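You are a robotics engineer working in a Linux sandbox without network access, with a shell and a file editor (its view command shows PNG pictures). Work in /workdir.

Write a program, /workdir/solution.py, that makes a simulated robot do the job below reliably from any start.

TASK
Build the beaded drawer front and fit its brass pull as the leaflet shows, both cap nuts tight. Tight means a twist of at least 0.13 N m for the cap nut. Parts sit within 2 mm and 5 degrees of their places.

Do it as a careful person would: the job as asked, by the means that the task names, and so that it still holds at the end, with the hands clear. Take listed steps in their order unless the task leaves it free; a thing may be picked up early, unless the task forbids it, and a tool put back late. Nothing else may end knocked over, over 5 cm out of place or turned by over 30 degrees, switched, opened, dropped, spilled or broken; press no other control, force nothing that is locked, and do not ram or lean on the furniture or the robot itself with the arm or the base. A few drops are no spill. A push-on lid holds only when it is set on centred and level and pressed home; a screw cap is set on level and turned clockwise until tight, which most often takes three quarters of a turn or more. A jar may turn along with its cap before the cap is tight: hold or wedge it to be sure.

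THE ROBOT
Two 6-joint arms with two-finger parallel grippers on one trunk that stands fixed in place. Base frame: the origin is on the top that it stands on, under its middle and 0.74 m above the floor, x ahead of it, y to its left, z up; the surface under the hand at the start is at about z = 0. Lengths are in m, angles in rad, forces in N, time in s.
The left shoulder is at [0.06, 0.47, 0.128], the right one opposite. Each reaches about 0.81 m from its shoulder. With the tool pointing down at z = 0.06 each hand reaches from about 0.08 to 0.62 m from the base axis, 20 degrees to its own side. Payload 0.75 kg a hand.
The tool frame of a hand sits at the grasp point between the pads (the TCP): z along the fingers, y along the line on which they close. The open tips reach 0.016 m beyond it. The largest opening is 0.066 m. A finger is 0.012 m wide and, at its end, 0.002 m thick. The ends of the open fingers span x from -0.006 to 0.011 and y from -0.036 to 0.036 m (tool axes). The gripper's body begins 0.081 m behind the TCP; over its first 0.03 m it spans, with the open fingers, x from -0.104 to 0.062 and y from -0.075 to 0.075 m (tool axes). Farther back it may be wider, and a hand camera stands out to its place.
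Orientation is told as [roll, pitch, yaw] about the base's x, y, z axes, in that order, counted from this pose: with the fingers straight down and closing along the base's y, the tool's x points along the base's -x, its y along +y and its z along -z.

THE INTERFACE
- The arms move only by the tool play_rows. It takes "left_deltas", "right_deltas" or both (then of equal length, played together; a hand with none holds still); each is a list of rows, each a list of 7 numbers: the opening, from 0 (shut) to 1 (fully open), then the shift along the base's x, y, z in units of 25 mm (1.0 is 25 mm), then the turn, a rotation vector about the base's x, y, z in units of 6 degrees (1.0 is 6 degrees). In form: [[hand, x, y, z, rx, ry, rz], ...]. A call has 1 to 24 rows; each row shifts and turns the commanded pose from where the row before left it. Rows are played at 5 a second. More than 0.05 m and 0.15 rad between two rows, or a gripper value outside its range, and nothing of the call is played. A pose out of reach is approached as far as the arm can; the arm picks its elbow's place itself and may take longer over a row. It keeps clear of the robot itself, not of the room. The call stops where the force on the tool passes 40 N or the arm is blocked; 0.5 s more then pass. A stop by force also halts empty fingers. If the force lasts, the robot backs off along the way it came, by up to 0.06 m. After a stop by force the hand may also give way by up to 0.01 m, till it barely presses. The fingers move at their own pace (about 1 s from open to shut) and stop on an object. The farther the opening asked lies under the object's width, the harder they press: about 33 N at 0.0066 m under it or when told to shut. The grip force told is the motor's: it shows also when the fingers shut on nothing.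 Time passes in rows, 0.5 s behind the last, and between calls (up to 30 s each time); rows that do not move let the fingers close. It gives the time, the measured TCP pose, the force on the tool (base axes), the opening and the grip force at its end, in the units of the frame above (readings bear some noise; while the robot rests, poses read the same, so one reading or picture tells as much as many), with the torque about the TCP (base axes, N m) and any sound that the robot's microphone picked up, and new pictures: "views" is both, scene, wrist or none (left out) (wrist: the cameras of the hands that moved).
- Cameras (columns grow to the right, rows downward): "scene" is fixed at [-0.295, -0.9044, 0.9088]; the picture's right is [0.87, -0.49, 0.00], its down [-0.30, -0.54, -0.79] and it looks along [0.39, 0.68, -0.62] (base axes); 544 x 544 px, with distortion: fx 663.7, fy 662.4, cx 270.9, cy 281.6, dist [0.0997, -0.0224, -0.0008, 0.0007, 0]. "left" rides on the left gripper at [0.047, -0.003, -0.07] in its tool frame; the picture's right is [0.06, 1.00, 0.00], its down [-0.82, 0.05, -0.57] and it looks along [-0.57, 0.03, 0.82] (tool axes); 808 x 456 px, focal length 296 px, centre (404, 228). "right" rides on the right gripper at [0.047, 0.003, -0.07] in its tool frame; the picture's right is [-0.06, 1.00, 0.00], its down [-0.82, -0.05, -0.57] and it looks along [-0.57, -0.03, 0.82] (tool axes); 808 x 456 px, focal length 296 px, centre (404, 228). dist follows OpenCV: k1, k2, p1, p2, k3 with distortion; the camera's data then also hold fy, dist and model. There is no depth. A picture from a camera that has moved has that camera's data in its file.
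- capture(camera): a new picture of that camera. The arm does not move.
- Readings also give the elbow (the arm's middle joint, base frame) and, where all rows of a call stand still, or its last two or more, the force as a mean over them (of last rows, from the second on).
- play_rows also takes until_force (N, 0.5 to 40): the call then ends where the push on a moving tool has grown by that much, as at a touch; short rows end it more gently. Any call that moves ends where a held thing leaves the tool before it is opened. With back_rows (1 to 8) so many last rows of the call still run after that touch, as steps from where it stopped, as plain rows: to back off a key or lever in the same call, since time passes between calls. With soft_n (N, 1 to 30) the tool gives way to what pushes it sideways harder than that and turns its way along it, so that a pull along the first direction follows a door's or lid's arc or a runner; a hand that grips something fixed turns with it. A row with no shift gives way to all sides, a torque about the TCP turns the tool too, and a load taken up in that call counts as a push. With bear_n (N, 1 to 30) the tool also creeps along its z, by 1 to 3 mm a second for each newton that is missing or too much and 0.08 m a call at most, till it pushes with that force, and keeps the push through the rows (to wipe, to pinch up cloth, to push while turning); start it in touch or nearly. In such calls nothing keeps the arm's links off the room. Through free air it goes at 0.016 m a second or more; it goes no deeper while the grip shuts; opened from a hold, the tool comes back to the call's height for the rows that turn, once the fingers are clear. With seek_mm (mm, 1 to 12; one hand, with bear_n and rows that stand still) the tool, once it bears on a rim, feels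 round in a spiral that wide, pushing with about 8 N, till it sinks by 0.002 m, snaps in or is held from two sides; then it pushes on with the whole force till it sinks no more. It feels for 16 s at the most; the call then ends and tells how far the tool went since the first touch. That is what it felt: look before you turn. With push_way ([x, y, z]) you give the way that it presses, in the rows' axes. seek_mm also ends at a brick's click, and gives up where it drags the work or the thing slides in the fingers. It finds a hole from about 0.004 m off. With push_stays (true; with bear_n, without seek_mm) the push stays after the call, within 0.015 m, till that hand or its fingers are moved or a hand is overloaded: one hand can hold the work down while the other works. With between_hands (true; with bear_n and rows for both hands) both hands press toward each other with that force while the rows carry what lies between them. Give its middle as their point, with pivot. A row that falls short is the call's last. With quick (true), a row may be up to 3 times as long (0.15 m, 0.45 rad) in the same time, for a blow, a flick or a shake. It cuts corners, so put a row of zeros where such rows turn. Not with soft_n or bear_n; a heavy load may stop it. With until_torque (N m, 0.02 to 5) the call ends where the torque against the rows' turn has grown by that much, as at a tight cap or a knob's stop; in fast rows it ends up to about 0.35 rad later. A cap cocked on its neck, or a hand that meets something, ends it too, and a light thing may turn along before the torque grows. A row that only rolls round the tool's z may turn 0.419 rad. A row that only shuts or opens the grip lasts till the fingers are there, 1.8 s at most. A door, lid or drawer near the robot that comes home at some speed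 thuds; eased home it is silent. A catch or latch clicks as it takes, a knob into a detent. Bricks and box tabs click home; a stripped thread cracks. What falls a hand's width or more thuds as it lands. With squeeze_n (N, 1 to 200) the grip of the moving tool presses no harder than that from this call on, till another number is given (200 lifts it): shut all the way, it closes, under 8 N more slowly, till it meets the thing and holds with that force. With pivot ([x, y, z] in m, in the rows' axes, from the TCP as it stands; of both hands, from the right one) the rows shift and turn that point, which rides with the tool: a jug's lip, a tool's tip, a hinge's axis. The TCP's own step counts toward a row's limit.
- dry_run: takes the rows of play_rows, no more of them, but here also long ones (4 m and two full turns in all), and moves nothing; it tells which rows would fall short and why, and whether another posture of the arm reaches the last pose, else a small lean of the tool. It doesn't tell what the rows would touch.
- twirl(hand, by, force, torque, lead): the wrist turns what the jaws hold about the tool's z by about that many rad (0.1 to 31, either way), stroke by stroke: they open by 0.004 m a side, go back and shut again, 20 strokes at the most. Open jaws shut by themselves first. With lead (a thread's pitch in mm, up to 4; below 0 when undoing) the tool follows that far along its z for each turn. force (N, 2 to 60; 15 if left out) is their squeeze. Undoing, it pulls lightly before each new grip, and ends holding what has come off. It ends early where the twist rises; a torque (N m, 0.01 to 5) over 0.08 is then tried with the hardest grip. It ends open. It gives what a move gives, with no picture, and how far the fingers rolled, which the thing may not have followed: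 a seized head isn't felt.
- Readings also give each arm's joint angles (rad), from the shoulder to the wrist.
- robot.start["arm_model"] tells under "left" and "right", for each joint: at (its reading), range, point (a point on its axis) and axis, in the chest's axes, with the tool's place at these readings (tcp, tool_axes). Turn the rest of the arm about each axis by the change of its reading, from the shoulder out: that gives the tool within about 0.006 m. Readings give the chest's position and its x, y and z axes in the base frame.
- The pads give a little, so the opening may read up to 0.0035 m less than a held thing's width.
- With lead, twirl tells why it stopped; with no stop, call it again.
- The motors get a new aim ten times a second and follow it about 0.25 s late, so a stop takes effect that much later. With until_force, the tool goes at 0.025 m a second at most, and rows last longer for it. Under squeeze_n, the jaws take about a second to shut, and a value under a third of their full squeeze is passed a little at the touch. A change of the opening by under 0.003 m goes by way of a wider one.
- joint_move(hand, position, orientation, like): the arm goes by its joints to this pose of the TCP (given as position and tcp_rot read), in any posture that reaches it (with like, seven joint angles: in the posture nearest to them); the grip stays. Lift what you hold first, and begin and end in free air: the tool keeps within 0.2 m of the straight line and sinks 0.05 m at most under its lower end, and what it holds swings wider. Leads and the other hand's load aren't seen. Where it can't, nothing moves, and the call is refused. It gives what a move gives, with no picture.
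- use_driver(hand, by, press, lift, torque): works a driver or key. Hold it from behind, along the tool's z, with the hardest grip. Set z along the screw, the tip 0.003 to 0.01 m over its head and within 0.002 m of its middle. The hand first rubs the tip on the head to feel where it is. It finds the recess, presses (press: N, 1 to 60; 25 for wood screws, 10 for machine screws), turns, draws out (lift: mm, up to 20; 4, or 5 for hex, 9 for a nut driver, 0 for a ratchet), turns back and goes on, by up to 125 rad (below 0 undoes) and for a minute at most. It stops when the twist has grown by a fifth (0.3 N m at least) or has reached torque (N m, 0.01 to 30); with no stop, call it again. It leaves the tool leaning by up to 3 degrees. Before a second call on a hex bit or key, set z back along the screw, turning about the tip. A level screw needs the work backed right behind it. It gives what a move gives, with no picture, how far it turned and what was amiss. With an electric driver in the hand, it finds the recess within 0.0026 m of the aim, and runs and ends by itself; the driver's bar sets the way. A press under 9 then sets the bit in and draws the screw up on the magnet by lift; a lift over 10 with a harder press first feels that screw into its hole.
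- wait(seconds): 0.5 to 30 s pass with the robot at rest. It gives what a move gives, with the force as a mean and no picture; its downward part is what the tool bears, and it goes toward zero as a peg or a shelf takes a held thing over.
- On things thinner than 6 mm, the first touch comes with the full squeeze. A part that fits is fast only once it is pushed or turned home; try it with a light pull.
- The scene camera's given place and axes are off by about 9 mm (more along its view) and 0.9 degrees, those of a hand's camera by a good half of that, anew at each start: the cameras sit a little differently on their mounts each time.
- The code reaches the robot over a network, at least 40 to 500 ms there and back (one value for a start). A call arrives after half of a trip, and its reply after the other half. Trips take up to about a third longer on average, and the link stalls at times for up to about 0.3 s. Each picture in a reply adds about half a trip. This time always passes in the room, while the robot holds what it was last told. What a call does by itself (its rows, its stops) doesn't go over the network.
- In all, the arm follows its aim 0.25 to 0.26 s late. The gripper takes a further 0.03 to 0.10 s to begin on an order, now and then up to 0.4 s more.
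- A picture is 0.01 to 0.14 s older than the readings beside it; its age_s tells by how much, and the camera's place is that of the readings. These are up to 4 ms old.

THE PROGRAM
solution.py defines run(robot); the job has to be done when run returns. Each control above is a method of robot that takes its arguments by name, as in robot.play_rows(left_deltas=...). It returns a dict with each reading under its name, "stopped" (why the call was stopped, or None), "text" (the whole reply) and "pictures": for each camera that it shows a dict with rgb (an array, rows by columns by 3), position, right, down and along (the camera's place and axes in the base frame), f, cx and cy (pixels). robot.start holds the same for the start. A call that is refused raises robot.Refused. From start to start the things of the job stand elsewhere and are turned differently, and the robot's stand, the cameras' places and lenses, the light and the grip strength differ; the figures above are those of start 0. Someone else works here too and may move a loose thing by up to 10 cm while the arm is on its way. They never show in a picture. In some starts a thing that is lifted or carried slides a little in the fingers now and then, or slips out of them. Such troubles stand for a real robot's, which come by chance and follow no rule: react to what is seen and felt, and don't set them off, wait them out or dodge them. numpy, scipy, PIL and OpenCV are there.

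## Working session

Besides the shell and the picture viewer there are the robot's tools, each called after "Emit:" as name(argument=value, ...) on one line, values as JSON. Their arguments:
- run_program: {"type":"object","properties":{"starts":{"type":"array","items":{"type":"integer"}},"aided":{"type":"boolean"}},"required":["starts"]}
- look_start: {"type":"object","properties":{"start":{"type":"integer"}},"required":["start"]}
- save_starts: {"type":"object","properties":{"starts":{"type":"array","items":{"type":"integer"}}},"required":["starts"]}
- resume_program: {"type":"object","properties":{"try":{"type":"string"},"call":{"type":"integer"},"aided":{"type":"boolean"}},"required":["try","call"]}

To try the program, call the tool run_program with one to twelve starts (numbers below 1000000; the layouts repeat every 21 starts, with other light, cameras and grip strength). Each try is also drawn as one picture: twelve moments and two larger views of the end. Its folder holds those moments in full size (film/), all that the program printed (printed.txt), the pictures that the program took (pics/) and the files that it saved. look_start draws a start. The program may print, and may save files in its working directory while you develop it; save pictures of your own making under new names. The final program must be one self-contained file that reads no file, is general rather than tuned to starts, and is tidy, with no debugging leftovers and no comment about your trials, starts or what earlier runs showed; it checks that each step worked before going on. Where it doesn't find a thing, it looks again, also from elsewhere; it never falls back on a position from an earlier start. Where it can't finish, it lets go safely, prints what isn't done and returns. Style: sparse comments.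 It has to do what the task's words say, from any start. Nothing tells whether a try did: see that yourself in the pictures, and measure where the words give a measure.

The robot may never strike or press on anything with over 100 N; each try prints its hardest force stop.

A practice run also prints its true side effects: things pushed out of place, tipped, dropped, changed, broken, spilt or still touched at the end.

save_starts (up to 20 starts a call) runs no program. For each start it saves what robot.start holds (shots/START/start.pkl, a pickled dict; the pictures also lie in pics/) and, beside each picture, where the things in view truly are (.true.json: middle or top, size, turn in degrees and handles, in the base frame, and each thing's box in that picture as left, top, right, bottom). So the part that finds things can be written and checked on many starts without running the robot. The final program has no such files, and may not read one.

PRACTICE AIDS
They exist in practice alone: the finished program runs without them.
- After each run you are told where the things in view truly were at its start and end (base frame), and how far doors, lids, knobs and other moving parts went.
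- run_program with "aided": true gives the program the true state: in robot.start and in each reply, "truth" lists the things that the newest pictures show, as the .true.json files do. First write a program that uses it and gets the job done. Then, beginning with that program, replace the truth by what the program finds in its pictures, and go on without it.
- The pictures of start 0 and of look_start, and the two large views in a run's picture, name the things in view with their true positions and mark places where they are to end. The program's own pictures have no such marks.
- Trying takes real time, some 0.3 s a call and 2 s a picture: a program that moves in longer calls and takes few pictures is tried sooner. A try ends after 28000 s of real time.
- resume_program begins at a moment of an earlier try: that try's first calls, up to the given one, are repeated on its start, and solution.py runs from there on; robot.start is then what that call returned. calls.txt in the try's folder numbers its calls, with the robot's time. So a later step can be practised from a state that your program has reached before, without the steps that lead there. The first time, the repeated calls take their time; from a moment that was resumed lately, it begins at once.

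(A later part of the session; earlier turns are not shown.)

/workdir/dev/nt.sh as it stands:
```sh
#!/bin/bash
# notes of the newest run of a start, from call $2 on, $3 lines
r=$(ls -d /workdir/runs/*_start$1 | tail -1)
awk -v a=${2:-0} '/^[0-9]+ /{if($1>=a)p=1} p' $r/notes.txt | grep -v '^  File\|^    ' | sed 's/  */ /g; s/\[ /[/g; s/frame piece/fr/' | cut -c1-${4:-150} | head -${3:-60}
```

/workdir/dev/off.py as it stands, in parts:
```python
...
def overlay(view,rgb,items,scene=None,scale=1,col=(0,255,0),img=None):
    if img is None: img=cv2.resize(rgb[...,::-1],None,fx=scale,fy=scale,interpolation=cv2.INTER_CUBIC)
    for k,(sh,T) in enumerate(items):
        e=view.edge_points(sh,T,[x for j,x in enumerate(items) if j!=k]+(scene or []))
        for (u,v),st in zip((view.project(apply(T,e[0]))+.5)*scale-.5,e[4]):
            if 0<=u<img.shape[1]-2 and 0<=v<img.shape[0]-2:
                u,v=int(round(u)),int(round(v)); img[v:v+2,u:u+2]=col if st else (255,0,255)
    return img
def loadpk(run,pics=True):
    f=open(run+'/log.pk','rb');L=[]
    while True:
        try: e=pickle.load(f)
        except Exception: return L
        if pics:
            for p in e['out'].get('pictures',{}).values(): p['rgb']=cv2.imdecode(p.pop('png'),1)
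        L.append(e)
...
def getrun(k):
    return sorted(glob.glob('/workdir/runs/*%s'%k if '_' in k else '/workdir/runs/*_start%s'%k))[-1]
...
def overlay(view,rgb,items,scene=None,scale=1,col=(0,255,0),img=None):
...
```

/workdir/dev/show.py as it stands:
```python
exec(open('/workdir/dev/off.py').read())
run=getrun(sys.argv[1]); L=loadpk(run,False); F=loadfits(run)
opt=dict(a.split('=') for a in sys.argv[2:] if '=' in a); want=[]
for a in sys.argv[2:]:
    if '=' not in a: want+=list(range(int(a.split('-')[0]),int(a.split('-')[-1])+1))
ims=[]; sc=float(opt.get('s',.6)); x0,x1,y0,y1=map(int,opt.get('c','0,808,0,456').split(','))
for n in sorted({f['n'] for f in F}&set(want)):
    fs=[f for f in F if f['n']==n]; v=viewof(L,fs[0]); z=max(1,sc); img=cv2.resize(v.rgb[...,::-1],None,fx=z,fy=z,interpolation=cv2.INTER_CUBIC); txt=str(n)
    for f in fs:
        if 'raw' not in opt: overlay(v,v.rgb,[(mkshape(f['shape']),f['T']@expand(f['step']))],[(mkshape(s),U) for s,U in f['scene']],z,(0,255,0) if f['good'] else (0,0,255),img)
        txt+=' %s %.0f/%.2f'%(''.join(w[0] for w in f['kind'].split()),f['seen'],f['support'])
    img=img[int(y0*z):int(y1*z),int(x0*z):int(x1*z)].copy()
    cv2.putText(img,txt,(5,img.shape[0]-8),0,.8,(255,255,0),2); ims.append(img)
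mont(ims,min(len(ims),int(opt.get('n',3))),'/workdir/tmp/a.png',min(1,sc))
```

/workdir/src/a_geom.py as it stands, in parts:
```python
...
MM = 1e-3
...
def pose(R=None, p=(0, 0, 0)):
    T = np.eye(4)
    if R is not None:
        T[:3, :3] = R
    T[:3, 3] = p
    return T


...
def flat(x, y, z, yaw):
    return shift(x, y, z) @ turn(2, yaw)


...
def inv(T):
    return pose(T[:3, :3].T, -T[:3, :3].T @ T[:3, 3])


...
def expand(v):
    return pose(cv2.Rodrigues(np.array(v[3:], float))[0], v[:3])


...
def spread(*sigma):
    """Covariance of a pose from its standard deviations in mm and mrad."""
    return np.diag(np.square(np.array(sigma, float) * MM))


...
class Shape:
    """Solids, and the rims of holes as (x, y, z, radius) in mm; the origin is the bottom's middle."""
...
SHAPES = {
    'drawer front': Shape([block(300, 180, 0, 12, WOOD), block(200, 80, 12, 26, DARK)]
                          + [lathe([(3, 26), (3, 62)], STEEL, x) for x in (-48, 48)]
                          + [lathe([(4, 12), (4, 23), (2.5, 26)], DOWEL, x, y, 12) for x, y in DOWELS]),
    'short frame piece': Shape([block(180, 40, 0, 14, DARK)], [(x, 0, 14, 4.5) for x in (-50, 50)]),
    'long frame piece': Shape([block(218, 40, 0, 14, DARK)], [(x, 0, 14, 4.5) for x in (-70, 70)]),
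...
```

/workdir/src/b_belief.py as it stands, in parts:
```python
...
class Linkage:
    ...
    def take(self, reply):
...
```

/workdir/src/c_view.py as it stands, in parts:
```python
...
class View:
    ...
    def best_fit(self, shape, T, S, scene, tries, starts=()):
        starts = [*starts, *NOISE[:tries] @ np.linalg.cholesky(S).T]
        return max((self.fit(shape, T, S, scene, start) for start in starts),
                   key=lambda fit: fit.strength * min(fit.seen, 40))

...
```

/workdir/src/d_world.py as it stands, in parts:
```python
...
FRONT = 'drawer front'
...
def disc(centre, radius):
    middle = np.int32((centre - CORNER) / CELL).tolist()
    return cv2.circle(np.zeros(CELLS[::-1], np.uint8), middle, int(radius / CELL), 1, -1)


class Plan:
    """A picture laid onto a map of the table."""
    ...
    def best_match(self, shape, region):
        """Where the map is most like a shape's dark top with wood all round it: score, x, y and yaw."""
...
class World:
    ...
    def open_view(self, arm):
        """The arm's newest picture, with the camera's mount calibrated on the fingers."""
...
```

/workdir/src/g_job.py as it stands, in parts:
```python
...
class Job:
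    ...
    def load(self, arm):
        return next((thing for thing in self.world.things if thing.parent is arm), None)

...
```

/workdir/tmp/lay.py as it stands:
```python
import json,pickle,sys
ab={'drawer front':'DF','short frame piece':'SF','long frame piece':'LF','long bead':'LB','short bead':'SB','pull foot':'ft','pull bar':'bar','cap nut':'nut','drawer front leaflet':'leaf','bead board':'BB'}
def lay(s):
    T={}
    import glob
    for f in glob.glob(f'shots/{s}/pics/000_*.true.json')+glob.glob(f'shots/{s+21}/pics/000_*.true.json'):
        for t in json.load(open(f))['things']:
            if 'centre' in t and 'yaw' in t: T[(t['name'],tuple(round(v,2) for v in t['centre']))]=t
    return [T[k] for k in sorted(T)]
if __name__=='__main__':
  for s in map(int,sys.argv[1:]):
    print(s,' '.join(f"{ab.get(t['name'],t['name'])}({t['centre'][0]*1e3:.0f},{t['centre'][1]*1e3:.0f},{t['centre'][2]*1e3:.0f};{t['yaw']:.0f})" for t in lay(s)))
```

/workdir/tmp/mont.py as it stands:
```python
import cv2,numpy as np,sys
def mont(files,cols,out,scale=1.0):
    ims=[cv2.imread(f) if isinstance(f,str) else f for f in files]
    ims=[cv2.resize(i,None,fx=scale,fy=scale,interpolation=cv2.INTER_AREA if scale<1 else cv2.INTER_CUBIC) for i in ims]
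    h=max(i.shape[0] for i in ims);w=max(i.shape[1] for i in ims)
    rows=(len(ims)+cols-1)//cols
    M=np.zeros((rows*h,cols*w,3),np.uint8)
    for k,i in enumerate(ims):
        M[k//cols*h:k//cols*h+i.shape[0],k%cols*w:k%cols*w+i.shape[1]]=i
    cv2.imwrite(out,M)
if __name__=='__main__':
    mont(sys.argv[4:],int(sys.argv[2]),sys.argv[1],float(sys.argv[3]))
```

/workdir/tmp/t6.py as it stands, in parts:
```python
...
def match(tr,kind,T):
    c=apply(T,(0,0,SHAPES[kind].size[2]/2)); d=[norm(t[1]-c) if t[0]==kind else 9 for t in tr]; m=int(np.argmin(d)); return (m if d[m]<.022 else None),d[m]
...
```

Emit:
run_program(starts=[2,3,6,7,9,11])

```text
start 2: the program ran to its end; ended at 1165 s after 514 calls; force stops 0; side effects: pull nut is still touched; picture: runs/017_start2/film.png
truly, at the start (base frame, m): drawer front middle [0.335, 0.141, 0.031], turned -88.0 degrees; short frame piece middle [0.232, 0.455, 0.013], turned -95.0 degrees; long frame piece middle [0.372, 0.443, 0.013], turned -95.0 degrees; long bead middle [0.468, -0.155, 0.017], turned -90.0 degrees; short bead middle [0.388, -0.095, 0.017], turned -90.0 degrees; pull foot middle [0.199, 0.183, 0.01], turned -112.0 degrees; short frame piece middle [0.302, 0.449, 0.013], turned -95.0 degrees; long frame piece middle [0.442, 0.437, 0.013], turned -95.0 degrees; long bead middle [0.428, -0.155, 0.017], turned -90.0 degrees; short bead middle [0.388, -0.215, 0.017], turned -90.0 degrees; pull foot middle [0.105, -0.174, 0.01], turned -109.0 degrees; pull bar middle [0.33, -0.155, 0.017], turned -90.0 degrees; cap nut middle [0.278, -0.197, 0.013], turned -128.0 degrees; cap nut middle [0.29, -0.24, 0.013], turned -26.0 degrees; bead board middle [0.36, -0.155, 0.007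], turned -90.0 degrees; frame board middle [0.337, 0.446, 0.005], turned -95.0 degrees
truly, at the end (base frame, m): drawer front middle [0.342, 0.161, 0.031], turned -90.0 degrees; short frame piece middle [0.343, 0.031, 0.019], turned -180.0 degrees; long frame piece middle [0.412, 0.161, 0.019], turned -90.0 degrees; long bead middle [0.387, 0.162, 0.023], turned -90.0 degrees; short bead middle [0.341, 0.266, 0.023], turned -180.0 degrees; pull foot middle [0.342, 0.209, 0.036], turned -180.0 degrees; short frame piece middle [0.341, 0.291, 0.019], turned 0.0 degrees; long frame piece middle [0.272, 0.16, 0.019], turned -90.0 degrees; long bead middle [0.297, 0.162, 0.023], turned -90.0 degrees; short bead middle [0.341, 0.056, 0.023], turned 0.0 degrees; pull foot middle [0.342, 0.113, 0.036], turned 90.0 degrees; pull bar middle [0.342, 0.162, 0.05], turned 90.0 degrees; cap nut middle [0.342, 0.209, 0.061], turned -117.0 degrees; cap nut middle [0.271, 0.473, 0.249], turned -57.0 degrees; blue pyjama top middle [0.324, -0.4, 0.029]; frame board middle [0.337, 0.446, 0.005], turned -95.0 degrees
Not done: 1 cap nut not fitted.

start 3: the program ran to its end; ended at 486 s after 187 calls; force stops 0; side effects: none; picture: runs/017_start3/film.png
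truly, at the start (base frame, m): drawer front middle [0.358, 0.089, 0.031], turned -91.0 degrees; short frame piece middle [0.26, 0.41, 0.013], turned -90.0 degrees; long frame piece middle [0.4, 0.409, 0.013], turned -90.0 degrees; long bead middle [0.462, -0.216, 0.017], turned -91.0 degrees; short bead middle [0.383, -0.154, 0.017], turned -91.0 degrees; pull foot middle [0.166, -0.083, 0.01], turned -11.0 degrees; short frame piece middle [0.33, 0.41, 0.013], turned -90.0 degrees; long frame piece middle [0.47, 0.409, 0.013], turned -90.0 degrees; long bead middle [0.422, -0.215, 0.017], turned -91.0 degrees; short bead middle [0.381, -0.274, 0.017], turned -91.0 degrees; pull foot middle [0.22, 0.049, 0.01], turned 73.0 degrees; pull bar middle [0.324, -0.213, 0.017], turned -91.0 degrees; cap nut middle [0.256, -0.239, 0.013], turned -91.0 degrees; cap nut middle [0.254, -0.299, 0.013], turned -91.0 degrees; bead board middle [0.354, -0.214, 0.007], turned -91.0 degrees; drawer front leaflet middle [0.64, 0.073, 0.133], turned -90.0 degrees
truly, at the end (base frame, m): drawer front middle [0.358, 0.091, 0.031], turned -91.0 degrees; short frame piece middle [0.361, 0.22, 0.019], turned -1.0 degrees; long frame piece middle [0.429, 0.089, 0.019], turned 89.0 degrees; long bead middle [0.462, -0.216, 0.017], turned -91.0 degrees; short bead middle [0.383, -0.154, 0.017], turned -91.0 degrees; pull foot middle [0.166, -0.083, 0.01], turned -11.0 degrees; short frame piece middle [0.356, -0.04, 0.019], turned 179.0 degrees; long frame piece middle [0.288, 0.092, 0.019], turned -91.0 degrees; long bead middle [0.436, -0.205, 0.014], turned -91.0 degrees; short bead middle [0.381, -0.274, 0.017], turned -91.0 degrees; pull foot middle [0.22, 0.049, 0.01], turned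 73.0 degrees; pull bar middle [0.324, -0.213, 0.017], turned -91.0 degrees; cap nut middle [0.255, -0.239, 0.013], turned -91.0 degrees; cap nut middle [0.254, -0.299, 0.013], turned -91.0 degrees; blue pyjama top middle [0.324, -0.45, 0.029]; frame board middle [0.365, 0.41, 0.005], turned -90.0 degrees
Not done: 2 long bead not fitted; 2 short bead not fitted; 2 foot not fitted; 1 pull bar not fitted; 2 cap nut not fitted.

start 6: the program ran to its end; ended at 995 s after 276 calls; force stops 0; side effects: stile is still touched; picture: runs/017_start6/film.png
truly, at the start (base frame, m): drawer front middle [0.337, -0.052, 0.031], turned -86.0 degrees; short frame piece middle [0.138, 0.237, 0.007], turned 77.0 degrees; long frame piece middle [0.395, 0.245, 0.013], turned -90.0 degrees; long bead middle [0.449, -0.365, 0.017], turned -89.0 degrees; short bead middle [0.368, -0.307, 0.017], turned -89.0 degrees; pull foot middle [0.168, -0.096, 0.01], turned 77.0 degrees; short frame piece middle [0.325, 0.245, 0.013], turned -90.0 degrees; long frame piece middle [0.465, 0.245, 0.013], turned -90.0 degrees; long bead middle [0.409, -0.366, 0.017], turned -89.0 degrees; short bead middle [0.37, -0.427, 0.017], turned -89.0 degrees; pull foot middle [0.175, 0.022, 0.01], turned -155.0 degrees; pull bar middle [0.311, -0.368, 0.017], turned -89.0 degrees; cap nut middle [0.243, -0.398, 0.013], turned -89.0 degrees; cap nut middle [0.245, -0.458, 0.013], turned -89.0 degrees; fingertip towel middle [0.454, 0.479, 0.019]; fingertip towel middle [0.28, 0.51, 0.023]
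truly, at the end (base frame, m): drawer front middle [0.337, -0.052, 0.031], turned -87.0 degrees; short frame piece middle [0.329, 0.077, 0.019], turned 3.0 degrees; long frame piece middle [0.395, 0.245, 0.013], turned -90.0 degrees; long bead middle [0.449, -0.365, 0.017], turned -89.0 degrees; short bead middle [0.368, -0.307, 0.017], turned -89.0 degrees; pull foot middle [0.168, -0.096, 0.01], turned 77.0 degrees; short frame piece middle [0.286, 0.473, 0.224], turned -179.0 degrees; long frame piece middle [0.465, 0.245, 0.013], turned -90.0 degrees; long bead middle [0.409, -0.366, 0.017], turned -89.0 degrees; short bead middle [0.37, -0.427, 0.017], turned -89.0 degrees; pull foot middle [0.175, 0.022, 0.01], turned -155.0 degrees; pull bar middle [0.311, -0.368, 0.017], turned -89.0 degrees; cap nut middle [0.243, -0.398, 0.013], turned -89.0 degrees; cap nut middle [0.245, -0.458, 0.013], turned -89.0 degrees; fingertip towel middle [0.28, 0.51, 0.023]; blue pyjama top middle [0.324, -0.6, 0.029]
Not done: 1 short frame piece not fitted; 2 long frame piece not fitted; 2 long bead not fitted; 2 short bead not fitted; 2 foot not fitted; 1 pull bar not fitted; 2 cap nut not fitted.

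start 7: the program ran to its end; ended at 1461 s after 546 calls; force stops 0; side effects: none; picture: runs/017_start7/film.png
truly, at the start (base frame, m): drawer front middle [0.33, 0.095, 0.031], turned -90.0 degrees; short frame piece middle [0.243, 0.414, 0.013], turned -93.0 degrees; long frame piece middle [0.383, 0.406, 0.013], turned -93.0 degrees; long bead middle [0.468, -0.206, 0.017], turned -88.0 degrees; short bead middle [0.386, -0.149, 0.017], turned -88.0 degrees; pull foot middle [0.464, 0.108, 0.01], turned -174.0 degrees; short frame piece middle [0.313, 0.41, 0.013], turned -93.0 degrees; long frame piece middle [0.453, 0.402, 0.013], turned -93.0 degrees; long bead middle [0.428, -0.208, 0.017], turned -88.0 degrees; short bead middle [0.391, -0.269, 0.017], turned -88.0 degrees; pull foot middle [0.185, 0.12, 0.01], turned 60.0 degrees; pull bar middle [0.331, -0.212, 0.017], turned -88.0 degrees; cap nut middle [0.264, -0.242, 0.013], turned -88.0 degrees; bead board middle [0.361, -0.21, 0.007], turned -88.0 degrees; blue pyjama top middle [0.324, -0.45, 0.029]; drawer front leaflet middle [0.627, 0.117, 0.133], turned -92.0 degrees
truly, at the end (base frame, m): drawer front middle [0.33, 0.094, 0.031], turned -91.0 degrees; short frame piece middle [0.327, -0.036, 0.019], turned 179.0 degrees; long frame piece middle [0.4, 0.093, 0.019], turned 89.0 degrees; long bead middle [0.375, 0.093, 0.023], turned -91.0 degrees; short bead middle [0.328, -0.011, 0.023], turned 179.0 degrees; pull foot middle [0.331, 0.142, 0.036], turned 88.0 degrees; short frame piece middle [0.332, 0.224, 0.019], turned -1.0 degrees; long frame piece middle [0.26, 0.095, 0.019], turned -91.0 degrees; long bead middle [0.285, 0.096, 0.023], turned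 89.0 degrees; short bead middle [0.331, 0.199, 0.023], turned -1.0 degrees; pull foot middle [0.328, 0.046, 0.036], turned -91.0 degrees; pull bar middle [0.33, 0.094, 0.05], turned 89.0 degrees; cap nut middle [0.331, 0.142, 0.061], turned -110.0 degrees; cap nut middle [0.329, 0.046, 0.061], turned 55.0 degrees; blue pyjama top middle [0.324, -0.45, 0.029]; frame board middle [0.348, 0.408, 0.005], turned -93.0 degrees
Done.

start 9: the program ran to its end; ended at 1130 s after 492 calls; force stops 0; side effects: none; picture: runs/017_start9/film.png
truly, at the start (base frame, m): drawer front middle [0.33, 0.145, 0.031], turned -90.0 degrees; short frame piece middle [0.246, 0.446, 0.013], turned -91.0 degrees; long frame piece middle [0.386, 0.443, 0.013], turned -91.0 degrees; long bead middle [0.468, -0.155, 0.017], turned -90.0 degrees; short bead middle [0.388, -0.095, 0.017], turned -90.0 degrees; pull foot middle [0.202, -0.047, 0.01], turned 89.0 degrees; short frame piece middle [0.316, 0.444, 0.013], turned -91.0 degrees; long frame piece middle [0.456, 0.441, 0.013], turned -91.0 degrees; long bead middle [0.428, -0.155, 0.017], turned -90.0 degrees; short bead middle [0.388, -0.215, 0.017], turned -90.0 degrees; pull foot middle [0.093, -0.108, 0.01], turned -170.0 degrees; pull bar middle [0.33, -0.155, 0.017], turned -90.0 degrees; cap nut middle [0.262, -0.183, 0.013], turned -90.0 degrees; cap nut middle [0.262, -0.243, 0.013], turned -90.0 degrees; bead board middle [0.36, -0.155, 0.007], turned -90.0 degrees; blue pyjama top middle [0.324, -0.4, 0.029]
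truly, at the end (base frame, m): drawer front middle [0.329, 0.147, 0.031], turned -90.0 degrees; short frame piece middle [0.328, 0.017, 0.019], turned 180.0 degrees; long frame piece middle [0.259, 0.148, 0.019], turned -90.0 degrees; long bead middle [0.374, 0.146, 0.023], turned -91.0 degrees; short bead middle [0.33, 0.252, 0.023], turned 179.0 degrees; pull foot middle [0.329, 0.196, 0.036], turned -1.0 degrees; short frame piece middle [0.33, 0.277, 0.019], turned -1.0 degrees; long frame piece middle [0.399, 0.147, 0.019], turned -90.0 degrees; long bead middle [0.284, 0.147, 0.023], turned -91.0 degrees; short bead middle [0.328, 0.043, 0.023], turned 0.0 degrees; pull foot middle [0.328, 0.099, 0.036], turned -90.0 degrees; pull bar middle [0.329, 0.148, 0.05], turned 89.0 degrees; cap nut middle [0.329, 0.195, 0.061], turned -133.0 degrees; cap nut middle [0.328, 0.099, 0.061], turned -75.0 degrees; blue pyjama top middle [0.324, -0.4, 0.029]; frame board middle [0.351, 0.443, 0.005], turned -91.0 degrees
Done.

start 11: the program ran to its end; ended at 956 s after 390 calls; force stops 0; side effects: pull nut is still touched; picture: runs/017_start11/film.png
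truly, at the start (base frame, m): drawer front middle [0.324, 0.016, 0.031], turned -3.0 degrees; short frame piece middle [0.14, 0.291, 0.007], turned -91.0 degrees; long frame piece middle [0.395, 0.295, 0.013], turned -90.0 degrees; long bead middle [0.474, -0.3, 0.017], turned -90.0 degrees; short bead middle [0.393, -0.241, 0.017], turned -90.0 degrees; pull foot middle [0.134, -0.087, 0.01], turned -27.0 degrees; short frame piece middle [0.325, 0.295, 0.013], turned -90.0 degrees; long frame piece middle [0.465, 0.295, 0.013], turned -90.0 degrees; long bead middle [0.434, -0.301, 0.017], turned -90.0 degrees; short bead middle [0.394, -0.361, 0.017], turned -90.0 degrees; pull foot middle [0.364, -0.395, 0.016], turned 20.0 degrees; pull bar middle [0.336, -0.301, 0.017], turned -90.0 degrees; cap nut middle [0.268, -0.329, 0.013], turned -90.0 degrees; cap nut middle [0.268, -0.389, 0.013], turned -90.0 degrees; drawer front leaflet middle [0.652, 0.004, 0.133], turned -87.0 degrees; frame board middle [0.36, 0.295, 0.005], turned -90.0 degrees
truly, at the end (base frame, m): drawer front middle [0.317, 0.036, 0.031], turned -6.0 degrees; short frame piece middle [0.447, 0.022, 0.019], turned 84.0 degrees; long frame piece middle [0.31, -0.034, 0.019], turned 174.0 degrees; long bead middle [0.312, -0.01, 0.023], turned -6.0 degrees; short bead middle [0.213, 0.045, 0.023], turned -96.0 degrees; pull foot middle [0.27, 0.04, 0.036], turned 85.0 degrees; short frame piece middle [0.188, 0.049, 0.019], turned -96.0 degrees; long frame piece middle [0.325, 0.105, 0.019], turned 174.0 degrees; long bead middle [0.321, 0.08, 0.023], turned -6.0 degrees; short bead middle [0.422, 0.025, 0.023], turned 84.0 degrees; pull foot middle [0.365, 0.03, 0.036], turned -6.0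 degrees; pull bar middle [0.318, 0.036, 0.05], turned -6.0 degrees; cap nut middle [0.27, 0.04, 0.064], turned 176.0 degrees; cap nut middle [0.28, -0.469, 0.239], turned -154.0 degrees; blue pyjama top middle [0.324, -0.55, 0.029]; fingertip towel middle [0.454, 0.529, 0.019]
Not done: 1 cap nut not fitted.
```

```bash
cd /workdir; cat > dev/sm.py <<'E'
import sys,glob,re
AB={'short frame piece':'SF','long frame piece':'LF','long bead':'LB','short bead':'SB','foot':'ft','pull bar':'bar','cap nut':'nut'}
for r in sorted(glob.glob('/workdir/runs/%s_start*'%sys.argv[1]),key=lambda r:int(r.split('start')[1])):
    o=[];h=0;t=''
    for l in open(r+'/notes.txt'):
        l=l.strip(); m=re.match(r'(\d+) pick (.*) (left|right)',l)
        if m: o.append(' %s:%s%s'%(m[1],AB[m[2]],m[3][0].upper())); h=0
        elif 'put False' in l: o.append('>')
        elif l.startswith('hover'): h+=1; o.append('+' if h>1 else '')
        elif l.startswith('askew'): o.append('a')
        elif l.startswith('twist'): o.append('(t%s)'%re.match(r'twist (\d+)',l)[1])
        elif 'TROUBLE' in l:
            x=l.split('TROUBLE ')[1]
            for k,v in AB.items(): x=x.replace(k,v)
            x=re.sub(r'stopped in row \d+ \(\w+ hand\): |; the commanded.*|the | and its place are not both','',x)
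            o.append('[%s %s]'%(l.split()[0],x[:32]))
        elif 'Error' in l: o.append(l)
        elif '-----' in l: t=l[:-6]
    print('S'+r.split('start')[1],''.join(o),'|',t)
E
python dev/sm.py 017; grep -h "twist\|turned" runs/017*/notes.txt | sed 's/  */ /g'
```

```text
S2  27:SFL[30 SF is not where it was] 39:SFL 62:SFL 84:LFL 102:LFL 118:LBR 139:LBR[163 LB does not sit right] 168:LBL 190:SBR 212:SBL 239:ftL 260:ftR+++ 319:barR 337:nutR> 354:nutL[413 grip missed nut] 418:nutL[421 nut is not where it was] 431:nutR> 453:nutL[472 drawer front is not found][481 drawer front is not found][490 drawer front is not found][499 drawer front is not found][508 drawer front is not found] | 503 t 1132 cpu 49
S3  27:SFL 49:SFL 72:LFL 91:LFL 111:LBR[125 held thing left tool] 135:LBR[136 LB is not where it was] 146:LBR[147 LB is not where it was] 157:LBR[158 LB is not where it was] 168:LBR[169 LB is not where it was] 179:LBR[180 LB is not where it was] | 174 t 447 cpu 46
S6  27:SFL 52:SFL>[110 no SF is found][141 no SF is found][172 no SF is found][208 no SF is found][239 no SF is found][270 no SF is found] | 244 t 881 cpu 70
S7  27:SFL 49:SFL 71:LFL 93:LFL+ 124:LBRaa+ 159:LBR 184:SBR 207:SBR> 225:SBL 247:ftL[249 ft is not where it was] 258:ftL 314:ftL 340:barR 364:nutR> 379:nutL(t7) 447:nutR> 469:nutL(t7) | 469 t 1273 cpu 66
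S9  27:SFL 49:SFL[52 SF is not where it was] 61:SFL 81:LFL 97:LFL 113:LBRaa+aa+ 151:LBR 176:SBR 196:SBL 219:ftL[231 held thing left tool] 241:ftL 266:ftL 287:barR 311:nutR> 328:nutL(t7) 390:nutR> 407:nutL+(t7) | 407 t 950 cpu 43
S11  27:SFL 47:SFL 67:LFL 92:LFL 112:LBR 135:LBR 157:SBR 175:SBR 197:ftR 218:ftR 241:barR 259:nutR[302 grip missed nut] 307:nutL[312 nut is not where it was] 321:nutR[338 drawer front is not found][349 drawer front is not found][361 drawer front is not found][373 drawer front is not found][384 drawer front is not found] | 377 t 912 cpu 41
 turned [-0.3 -0.6 -1.8]
 turned [ 0.6 -0.6 -1.6]
 turned [ 0.8 -0.1 -2.9]
 twist 7 [12. 16. 24. 25.] free [ 9. 15. 12. 12. 9. 13. 17.] w 19.6
 turned [ 0.5 -1. -2.1]
 twist 7 [13. 18. 8. 16. 20. 20.] free [ 8. 16. 14. 10. 10. 11. 9.] w 19.4
 turned [ 0.4 0.3 -2.2]
 twist 7 [24. 27.] free [15. 10. 7. 7. 8. 7. 8.] w 19.7
 turned [ 0.2 -1. -1.2]
 turned [ 0.7 -0.5 -1.8]
 twist 7 [ 7. 5. 16. 15. 16. 13. 18. 16. 25. 17.] free [12. 9. 9. 8. 6. 8. 7.] w 19.9
```

```bash
cd /workdir; export OMP_NUM_THREADS=1; dev/nt.sh 6 52 14; cat > dev/calls.py <<'E'
exec(open('/workdir/dev/off.py').read())
L=loadpk(getrun(sys.argv[1]),False); h=sys.argv[2]; a,b=map(int,sys.argv[3].split('-')); st=int(sys.argv[4]) if len(sys.argv)>4 else 1
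for e in L:
    o=e['out']
    if a<=e['n']<=b and (e['n']-a)%st==0: print(e['n'],*np.round(np.array(o[h+'_position'])*1e3).astype(int),'|',*np.round(np.array(o[h+'_tcp_rot'])*57.3).astype(int),'| w%.1f f%.0f tz%.2f'%(o[h+'_grip_width']*1e3,o[h+'_grasp_force'],o[h+'_ft_torque'][2]),o.get('sound') or '',(o.get('stopped') or '')[:50],'P'*bool(o['pictures']))
E
python dev/calls.py 6 left 57-72;  python dev/show.py 6 53-75 s=.5 n=3
```

```text
52 t 177 cpu 25 -----
52 pick short fr left cost 4.9 [328. 240.6 6.9] tilt 10 x 0
 grasp [0.5 -0. -0.9 1.6 2.3 -0.3]
61 put False [337.7 -3.5 26.2] w 38.8
 look 1.00 0.97 [-0.7 -0. -0.2 5.7 3.6 1.8]
74 t 242 cpu 27 -----
110 TROUBLE no short fr is found
115 t 405 cpu 37 -----
141 TROUBLE no short fr is found
146 t 518 cpu 46 -----
172 TROUBLE no short fr is found
177 t 629 cpu 54 -----
208 TROUBLE no short fr is found
213 t 769 cpu 62 -----
57 329 249 28 | 0 -12 88 | w54.0 f0 tz-0.05   
58 328 249 27 | 0 -12 88 | w54.0 f0 tz-0.05   
59 329 248 28 | 0 -12 88 | w54.0 f0 tz-0.08   
60 329 248 28 | 0 -12 88 | w38.8 f33 tz0.08   
61 330 248 49 | -1 -12 88 | w38.8 f32 tz0.04   
62 330 248 112 | -1 -12 88 | w38.8 f34 tz0.08   
63 334 118 111 | 2 -2 -4 | w38.8 f33 tz0.09   
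64 335 1 110 | 1 -8 -88 | w38.8 f33 tz0.09   P
65 337 -2 82 | 1 -9 -88 | w38.8 f33 tz0.10   P
66 339 -6 80 | 2 -10 -89 | w39.3 f33 tz0.12   
67 339 -7 79 | 2 -11 -89 | w39.3 f33 tz-0.02   
68 339 -7 78 | 2 -11 -89 | w39.2 f33 tz0.00   
69 340 -7 76 | 2 -11 -89 | w39.3 f33 tz-0.02   
70 340 -7 74 | 2 -11 -89 | w39.2 f33 tz0.00   
71 341 -8 44 | 1 -9 -89 | w33.7 f32 tz0.05   
72 345 -5 42 | 1 -9 -88 | w51.5 f0 tz0.01   
```

View /workdir/tmp/a.png

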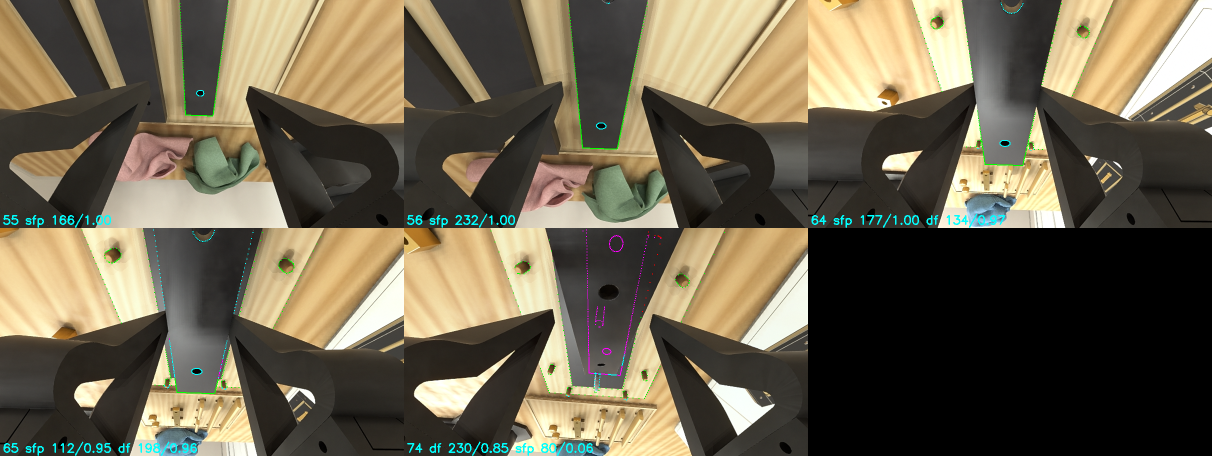

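```bash
cd /workdir; export OMP_NUM_THREADS=1; dev/nt.sh 3 111 14; python dev/calls.py 3 right 120-126; python dev/calls.py 9 left 226-232; dev/nt.sh 9 219 12;  python dev/show.py 3 114-137 s=.5 n=3
```

```text
111 t 283 cpu 34 -----
111 pick long bead right cost 1.9 [422.8 -195.7 5. ] tilt -30 x 0
 grasp [0. 0. -0. 1. 2.2 0.7]
123 put True [404.9 88.7 12. ] w 7.5
125 STOP play_rows stopped in row 1 (right hand): the held thing left the tool; the commanded pose is now the measured one
125 TROUBLE stopped in row 1 (right hand): the held thing left the tool; the commanded pose is now the measured one
130 t 321 cpu 36 -----
 found long bead [377.8 -77.7 -3.7] 0.62
 found long bead [438.6 -204.7 2. ] 0.71
135 pick long bead right cost 1.9 [438.6 -204.7 2. ] tilt -30 x 0
136 TROUBLE the long bead is not where it was
141 t 353 cpu 38 -----
 found long bead [377.8 -77.6 -3.7] 0.62
 found long bead [439.4 -205.6 3. ] 0.86
120 419 -201 26 | 2 28 -87 | w23.1 f0 tz-0.09   
121 419 -201 26 | 1 28 -87 | w23.1 f0 tz0.05   
122 418 -202 26 | 1 28 -87 | w7.5 f33 tz-0.06   
123 418 -203 46 | 1 28 -88 | w7.5 f32 tz-0.01   
124 419 -203 111 | 1 28 -88 | w0.0 f24 tz0.02   
125 418 -202 113 | 1 28 -88 | w0.0 f24 tz-0.01  stopped in row 1 (right hand): the held thing left P
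126 418 -202 113 | 1 28 -88 | w0.0 f25 tz0.01   
226 199 -49 21 | -1 2 180 | w32.2 f0 tz0.00   
227 199 -49 20 | -1 2 180 | w32.2 f0 tz0.01   
228 199 -49 18 | -1 2 180 | w15.1 f24 tz-0.10   
229 199 -48 34 | -1 2 180 | w15.1 f24 tz-0.02   
230 199 -50 111 | -1 2 180 | w0.2 f18 tz0.05   
231 199 -49 113 | 0 2 -180 | w0.2 f19 tz0.11  stopped in row 1 (left hand): the held thing left  
232 199 -48 113 | -1 2 -180 | w0.2 f19 tz0.10   
219 t 536 cpu 34 -----
219 pick foot left cost 0.3 [203.8 -50.1 1.5] tilt 0 x 0
 grasp [-0.2 -0. 1.3 -0.7 0. -0. ]
229 put True [332.5 192.4 26.2] w 15.1
231 STOP play_rows stopped in row 1 (left hand): the held thing left the tool; the commanded pose is now the measured one
231 TROUBLE stopped in row 1 (left hand): the held thing left the tool; the commanded pose is now the measured one
236 t 567 cpu 35 -----
 found foot [95.4 -110. 1. ] 0.82
 found foot [225. -12.4 0.7] 0.85
241 pick foot left cost 0.1 [225. -12.4 0.7] tilt 0 x 0
 grasp [1.3 0. -1.7 -2.9 3.7 0.1]
251 put True [332.4 192.5 26.2] w 15.2
```

View /workdir/tmp/a.png

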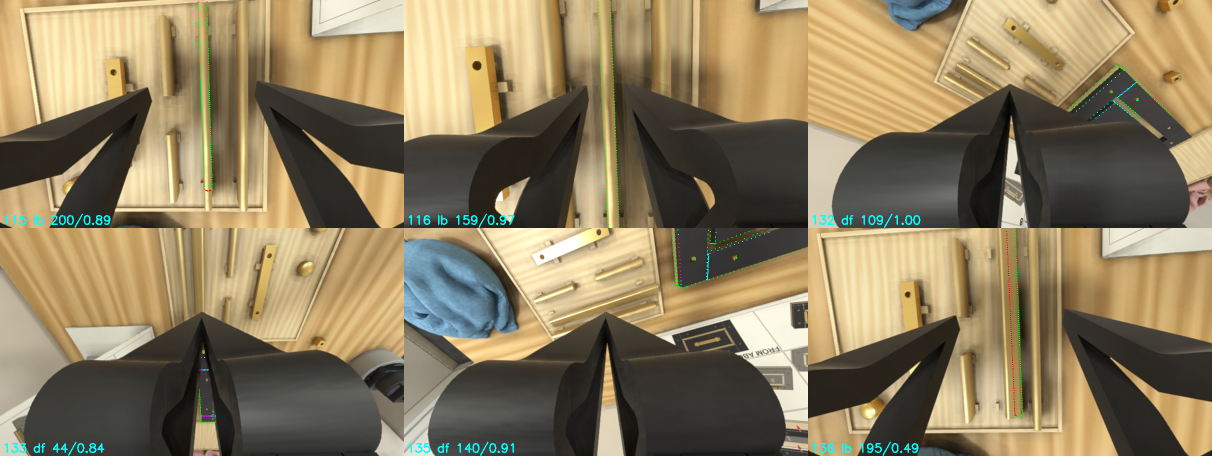

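```bash
cd /workdir; export OMP_NUM_THREADS=1; python dev/calls.py 11 right 276-303 | cut -c1-70; python dev/calls.py 2 left 398-414| cut -c1-70; dev/nt.sh 11 321 5; dev/nt.sh 2 139 22 | cut -c1-90
```

```text
276 274 18 88 | -2 0 -158 | w20.3 f25 tz-0.07   
277 272 17 87 | -1 -1 -158 | w20.3 f25 tz-0.11   
278 273 18 85 | -2 -1 -158 | w20.3 f25 tz-0.03   
279 274 18 83 | -1 -1 -158 | w20.3 f25 tz-0.04   
280 274 18 82 | -1 1 -88 | w20.3 f25 tz0.08   
281 274 18 82 | -1 1 -89 | w20.3 f25 tz0.11   P
282 275 19 81 | -1 1 -89 | w32.1 f0 tz0.06   
283 275 19 81 | -1 0 -141 | w32.1 f0 tz-0.06   
284 275 19 80 | -1 0 -140 | w32.1 f0 tz0.03   
285 274 19 78 | -1 0 -140 | w32.1 f0 tz0.00   
286 274 19 78 | -1 0 -140 | w20.0 f25 tz0.00   
287 274 19 77 | -1 1 -88 | w19.7 f25 tz0.13   
288 274 19 77 | -1 1 -89 | w31.4 f0 tz0.12   
289 274 18 78 | -1 -1 -141 | w31.4 f0 tz-0.06   
290 275 19 78 | -2 0 -140 | w19.4 f25 tz-0.10   
291 274 18 77 | -1 1 -89 | w19.4 f25 tz0.13   
292 274 18 75 | -1 1 -89 | w32.6 f0 tz0.03   
293 273 18 75 | -1 -1 -140 | w32.6 f0 tz-0.09   
294 274 19 76 | -2 0 -140 | w32.6 f0 tz0.01   
295 274 19 76 | -2 0 -140 | w32.6 f0 tz0.09   
296 274 18 73 | -1 -1 -140 | w18.3 f25 tz0.04   
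297 274 18 73 | -1 0 -89 | w18.3 f25 tz0.12   
298 274 18 72 | -1 1 -89 | w32.6 f0 tz0.05   
299 289 12 71 | -1 0 -142 | w32.0 f0 tz-0.20   
300 288 11 72 | 0 -1 -143 | w31.7 f0 tz0.08   
301 287 11 73 | 0 -1 -143 | w32.3 f0 tz-0.08   
302 270 19 73 | -1 -1 -142 | w0.0 f20 tz-0.02   
303 270 19 73 | -1 -1 -142 | w0.0 f20 tz0.10   
398 337 197 73 | -1 -3 107 | w32.2 f0 tz-0.06   
399 336 196 73 | -1 -3 108 | w19.4 f24 tz-0.10   
400 338 198 72 | -3 -2 160 | w19.4 f25 tz0.08   
401 336 197 72 | -3 -2 159 | w32.1 f0 tz0.16   
402 336 197 73 | -1 -3 107 | w32.1 f0 tz-0.09   
403 337 196 73 | -1 -3 108 | w18.6 f25 tz-0.13   
404 337 197 71 | -3 -2 160 | w18.2 f25 tz0.12   
405 336 198 72 | -3 -2 159 | w32.1 f0 tz0.19   
406 337 198 72 | -1 -3 108 | w32.1 f0 tz-0.15   
407 334 194 72 | 0 -3 108 | w18.3 f25 tz-0.10   
408 335 197 72 | 3 1 -10 | w0.0 f19 tz-0.12  stopped in row 6 (left ha
409 334 197 72 | 3 1 -9 | w32.0 f0 tz-0.13   
410 333 189 72 | 0 -2 108 | w31.8 f0 tz-0.20   
411 333 189 72 | 0 -2 108 | w31.7 f0 tz0.06   
412 333 190 72 | 0 -2 107 | w31.5 f0 tz0.02   
413 340 198 72 | -1 -3 108 | w0.0 f20 tz0.04   
414 340 198 72 | -1 -3 108 | w0.0 f20 tz-0.11   
321 pick cap nut right cost 4.2 [268.3 -391.1 5. ] tilt 0 x -3
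 grasp [-1.5 0. -0.7 0.7 -7.3 0. ]
331 put True [370. 12.9 54.2] w 19.8
 look 0.78 0.04 [-0.3 -0. 1.1 7.7 -8.5 0.4]
338 TROUBLE the drawer front is not found
139 t 340 cpu 32 -----
139 pick long bead right cost 4.6 [477.6 -147.9 0.5] tilt -30 x 33
 grasp [-0.7 0. 0.1 -0.2 -1.7 -0. ]
148 put True [385.3 138.6 11.9] w 8.0
 look 0.97 0.97 [-0.1 0. 5.9 1.5 13.8 2.2]
 hover [0. 0.9 1.5 3.6 4.4 1.4] sd [2.4 0.3 2.5 13.5 14.2 1.7]
 first [0.3 0.1 -0.6 -5.1 -1.5 0.4]
 push [-0.8 1.2 0.5 -4.3 -1.6 -2.1] 2
 placed True [2.8 -0. 11.8 -27.1 -32.6 -0.3] 0.6 15.4
 placed True [8.3 -0.1 8.4 -29.5 -79.4 -3.5] 0.8 17.2
 placed True [10.2 -0.4 10.2 -71.5 -69. -2.3] 1.2 18.0
163 TROUBLE the long bead does not sit right
168 t 390 cpu 33 -----
168 pick long bead left cost 0.1 [385.6 129. 22.1] tilt 0 x 0
 grasp [-0.2 -0. -0.5 0.1 -0.2 -0.1]
177 put True [385.8 139.3 12. ] w 8.1
 look 0.98 1.00 [-0.4 0. -0.8 0.7 6.9 -1.9]
 hover [0.3 0.2 -1.3 2.6 -0.9 -2.1] sd [2.9 0.3 1.4 13.4 12.3 1.9]
 first [-0.4 -0.5 -3.2 -2.8 6.8 -4.8]
 push [-0. 0.4 0.5 3.1 -0.5 -3.7] 3
 placed True [0.4 0.3 1.1 -18.1 13.8 -0.1] 0.7 2.7
190 t 432 cpu 34 -----
```

```bash
cd /workdir; export OMP_NUM_THREADS=1; cat >> dev/off.py <<'E'
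class _R:
    n=0; t=0; Refused=Exception
def loadjob(run,n):
    """job at checkpoint n, and the log"""
    L=loadpk(run,False); r=_R(); r.start=next(e for e in L if e['n']==n)['out']
    class U(pickle.Unpickler):
        def persistent_load(s,k): return r if k=='robot' else r.start if k=='reply' else globals()[k]
    job=U(open(glob.glob(run+'/ck/%d_*'%n)[0],'rb')).load()
    for t in job.world.things: t.shape=Shape(t.shape.solids,t.shape.rims/MM) if t.kind==FRONT else SHAPES[t.kind]
    return job,L
def replay(job,L,a,b):
    """views of the calls a..b"""
    for e in L:
        if a<=e['n']<=b:
            for arm in job.arms:
                p=e['out']['pictures'].get(arm.side)
                if p:
                    if 'rgb' not in p: p['rgb']=cv2.imdecode(p['png'],1)
                    arm.reply=e['out']; arm.take(e['out']); v=job.world.open_view(arm); v.rgb=p['rgb']; v.n=e['n']; yield v
E
cat > tmp/t10.py <<'E'
exec(open('/workdir/dev/off.py').read())
job,L=loadjob(getrun('017_start11'),321); W=job.world; ims=[]
for v in replay(job,L,333,338):
    l,x,y,yaw=Plan(v).best_match(W.front.shape,disc(W.front.pose[:2,3],.16)); T=inv(v.pose)@flat(x,y,0,yaw)
    fit=v.best_fit(W.front.shape,T,spread(8,8,12,40,40,40),v.held,6); print(v.n,l,x,y,yaw*57.3,fit.seen,fit.support)
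    ims.append(overlay(v,v.rgb,[(W.front.shape,T@expand(fit.step))]))
mont(ims,3,'tmp/a.png',.55)
E
python tmp/t10.py
```

```text
Traceback (most recent call last):
  File "/workdir/tmp/t10.py", line 2, in <module>
    job,L=loadjob(getrun('017_start11'),321); W=job.world; ims=[]
          ~~~~~~~^^^^^^^^^^^^^^^^^^^^^^^^^^^
  File "<string>", line 68, in loadjob
IndexError: list index out of range
```

View /workdir/tmp/a.png

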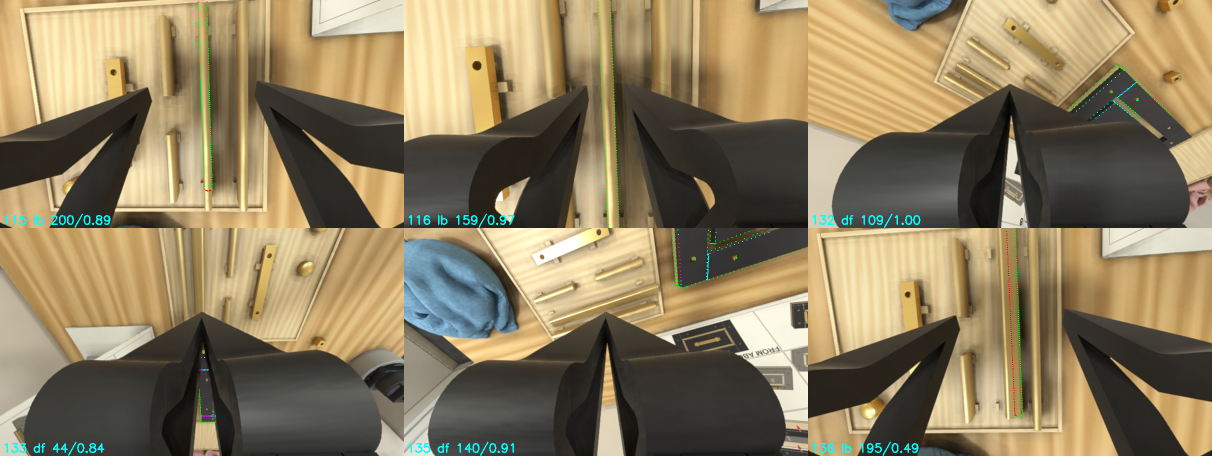

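```bash
cd /workdir; export OMP_NUM_THREADS=1; ls runs/017_start11/ck | sort -n | tail -6 | tr '\n' ' '; sed -i "s/'017_start11'),321)/'017_start11'),342)/; s/333,338/343,349/" tmp/t10.py; python tmp/t10.py
```

```text
307_696.90.pk 317_723.80.pk 342_795.80.pk 353_830.90.pk 365_872.90.pk 377_912.10.pk 344 0.5272568464279175 0.318 0.04200000000000004 172.01266975955315 133.3 0.8514628657164289
346 0.7920210957527161 0.312 0.04200000000000004 176.01296440512414 103.29999999999998 0.9303000968054213
347 0.8086405992507935 0.318 0.04200000000000004 176.01296440512414 118.29999999999998 0.9061707523245985
349 0.6801071763038635 0.336 0.03600000000000003 172.01266975955315 132.5 0.8301886792452833
```

```bash
cd /workdir; export OMP_NUM_THREADS=1; cat > tmp/t11.py <<'E'
exec(open('/workdir/dev/off.py').read())
L=loadpk(getrun('017_start3'),False); ims=[]
for n,c in((136,(350,500,0,130)),(136,(350,500,290,420)),(133,(330,480,0,130)),(135,(250,400,130,260))):
    e=next(e for e in L if e['n']==n); im=cv2.imdecode(e['out']['pictures']['right']['png'],1)[...,::-1]
    ims.append(cv2.resize(im[c[2]:c[3],c[0]:c[1]],None,fx=2.6,fy=2.6,interpolation=cv2.INTER_CUBIC))
mont(ims,4,'tmp/a.png',1)
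E
python tmp/t11.py
```

```text
(no output)
```

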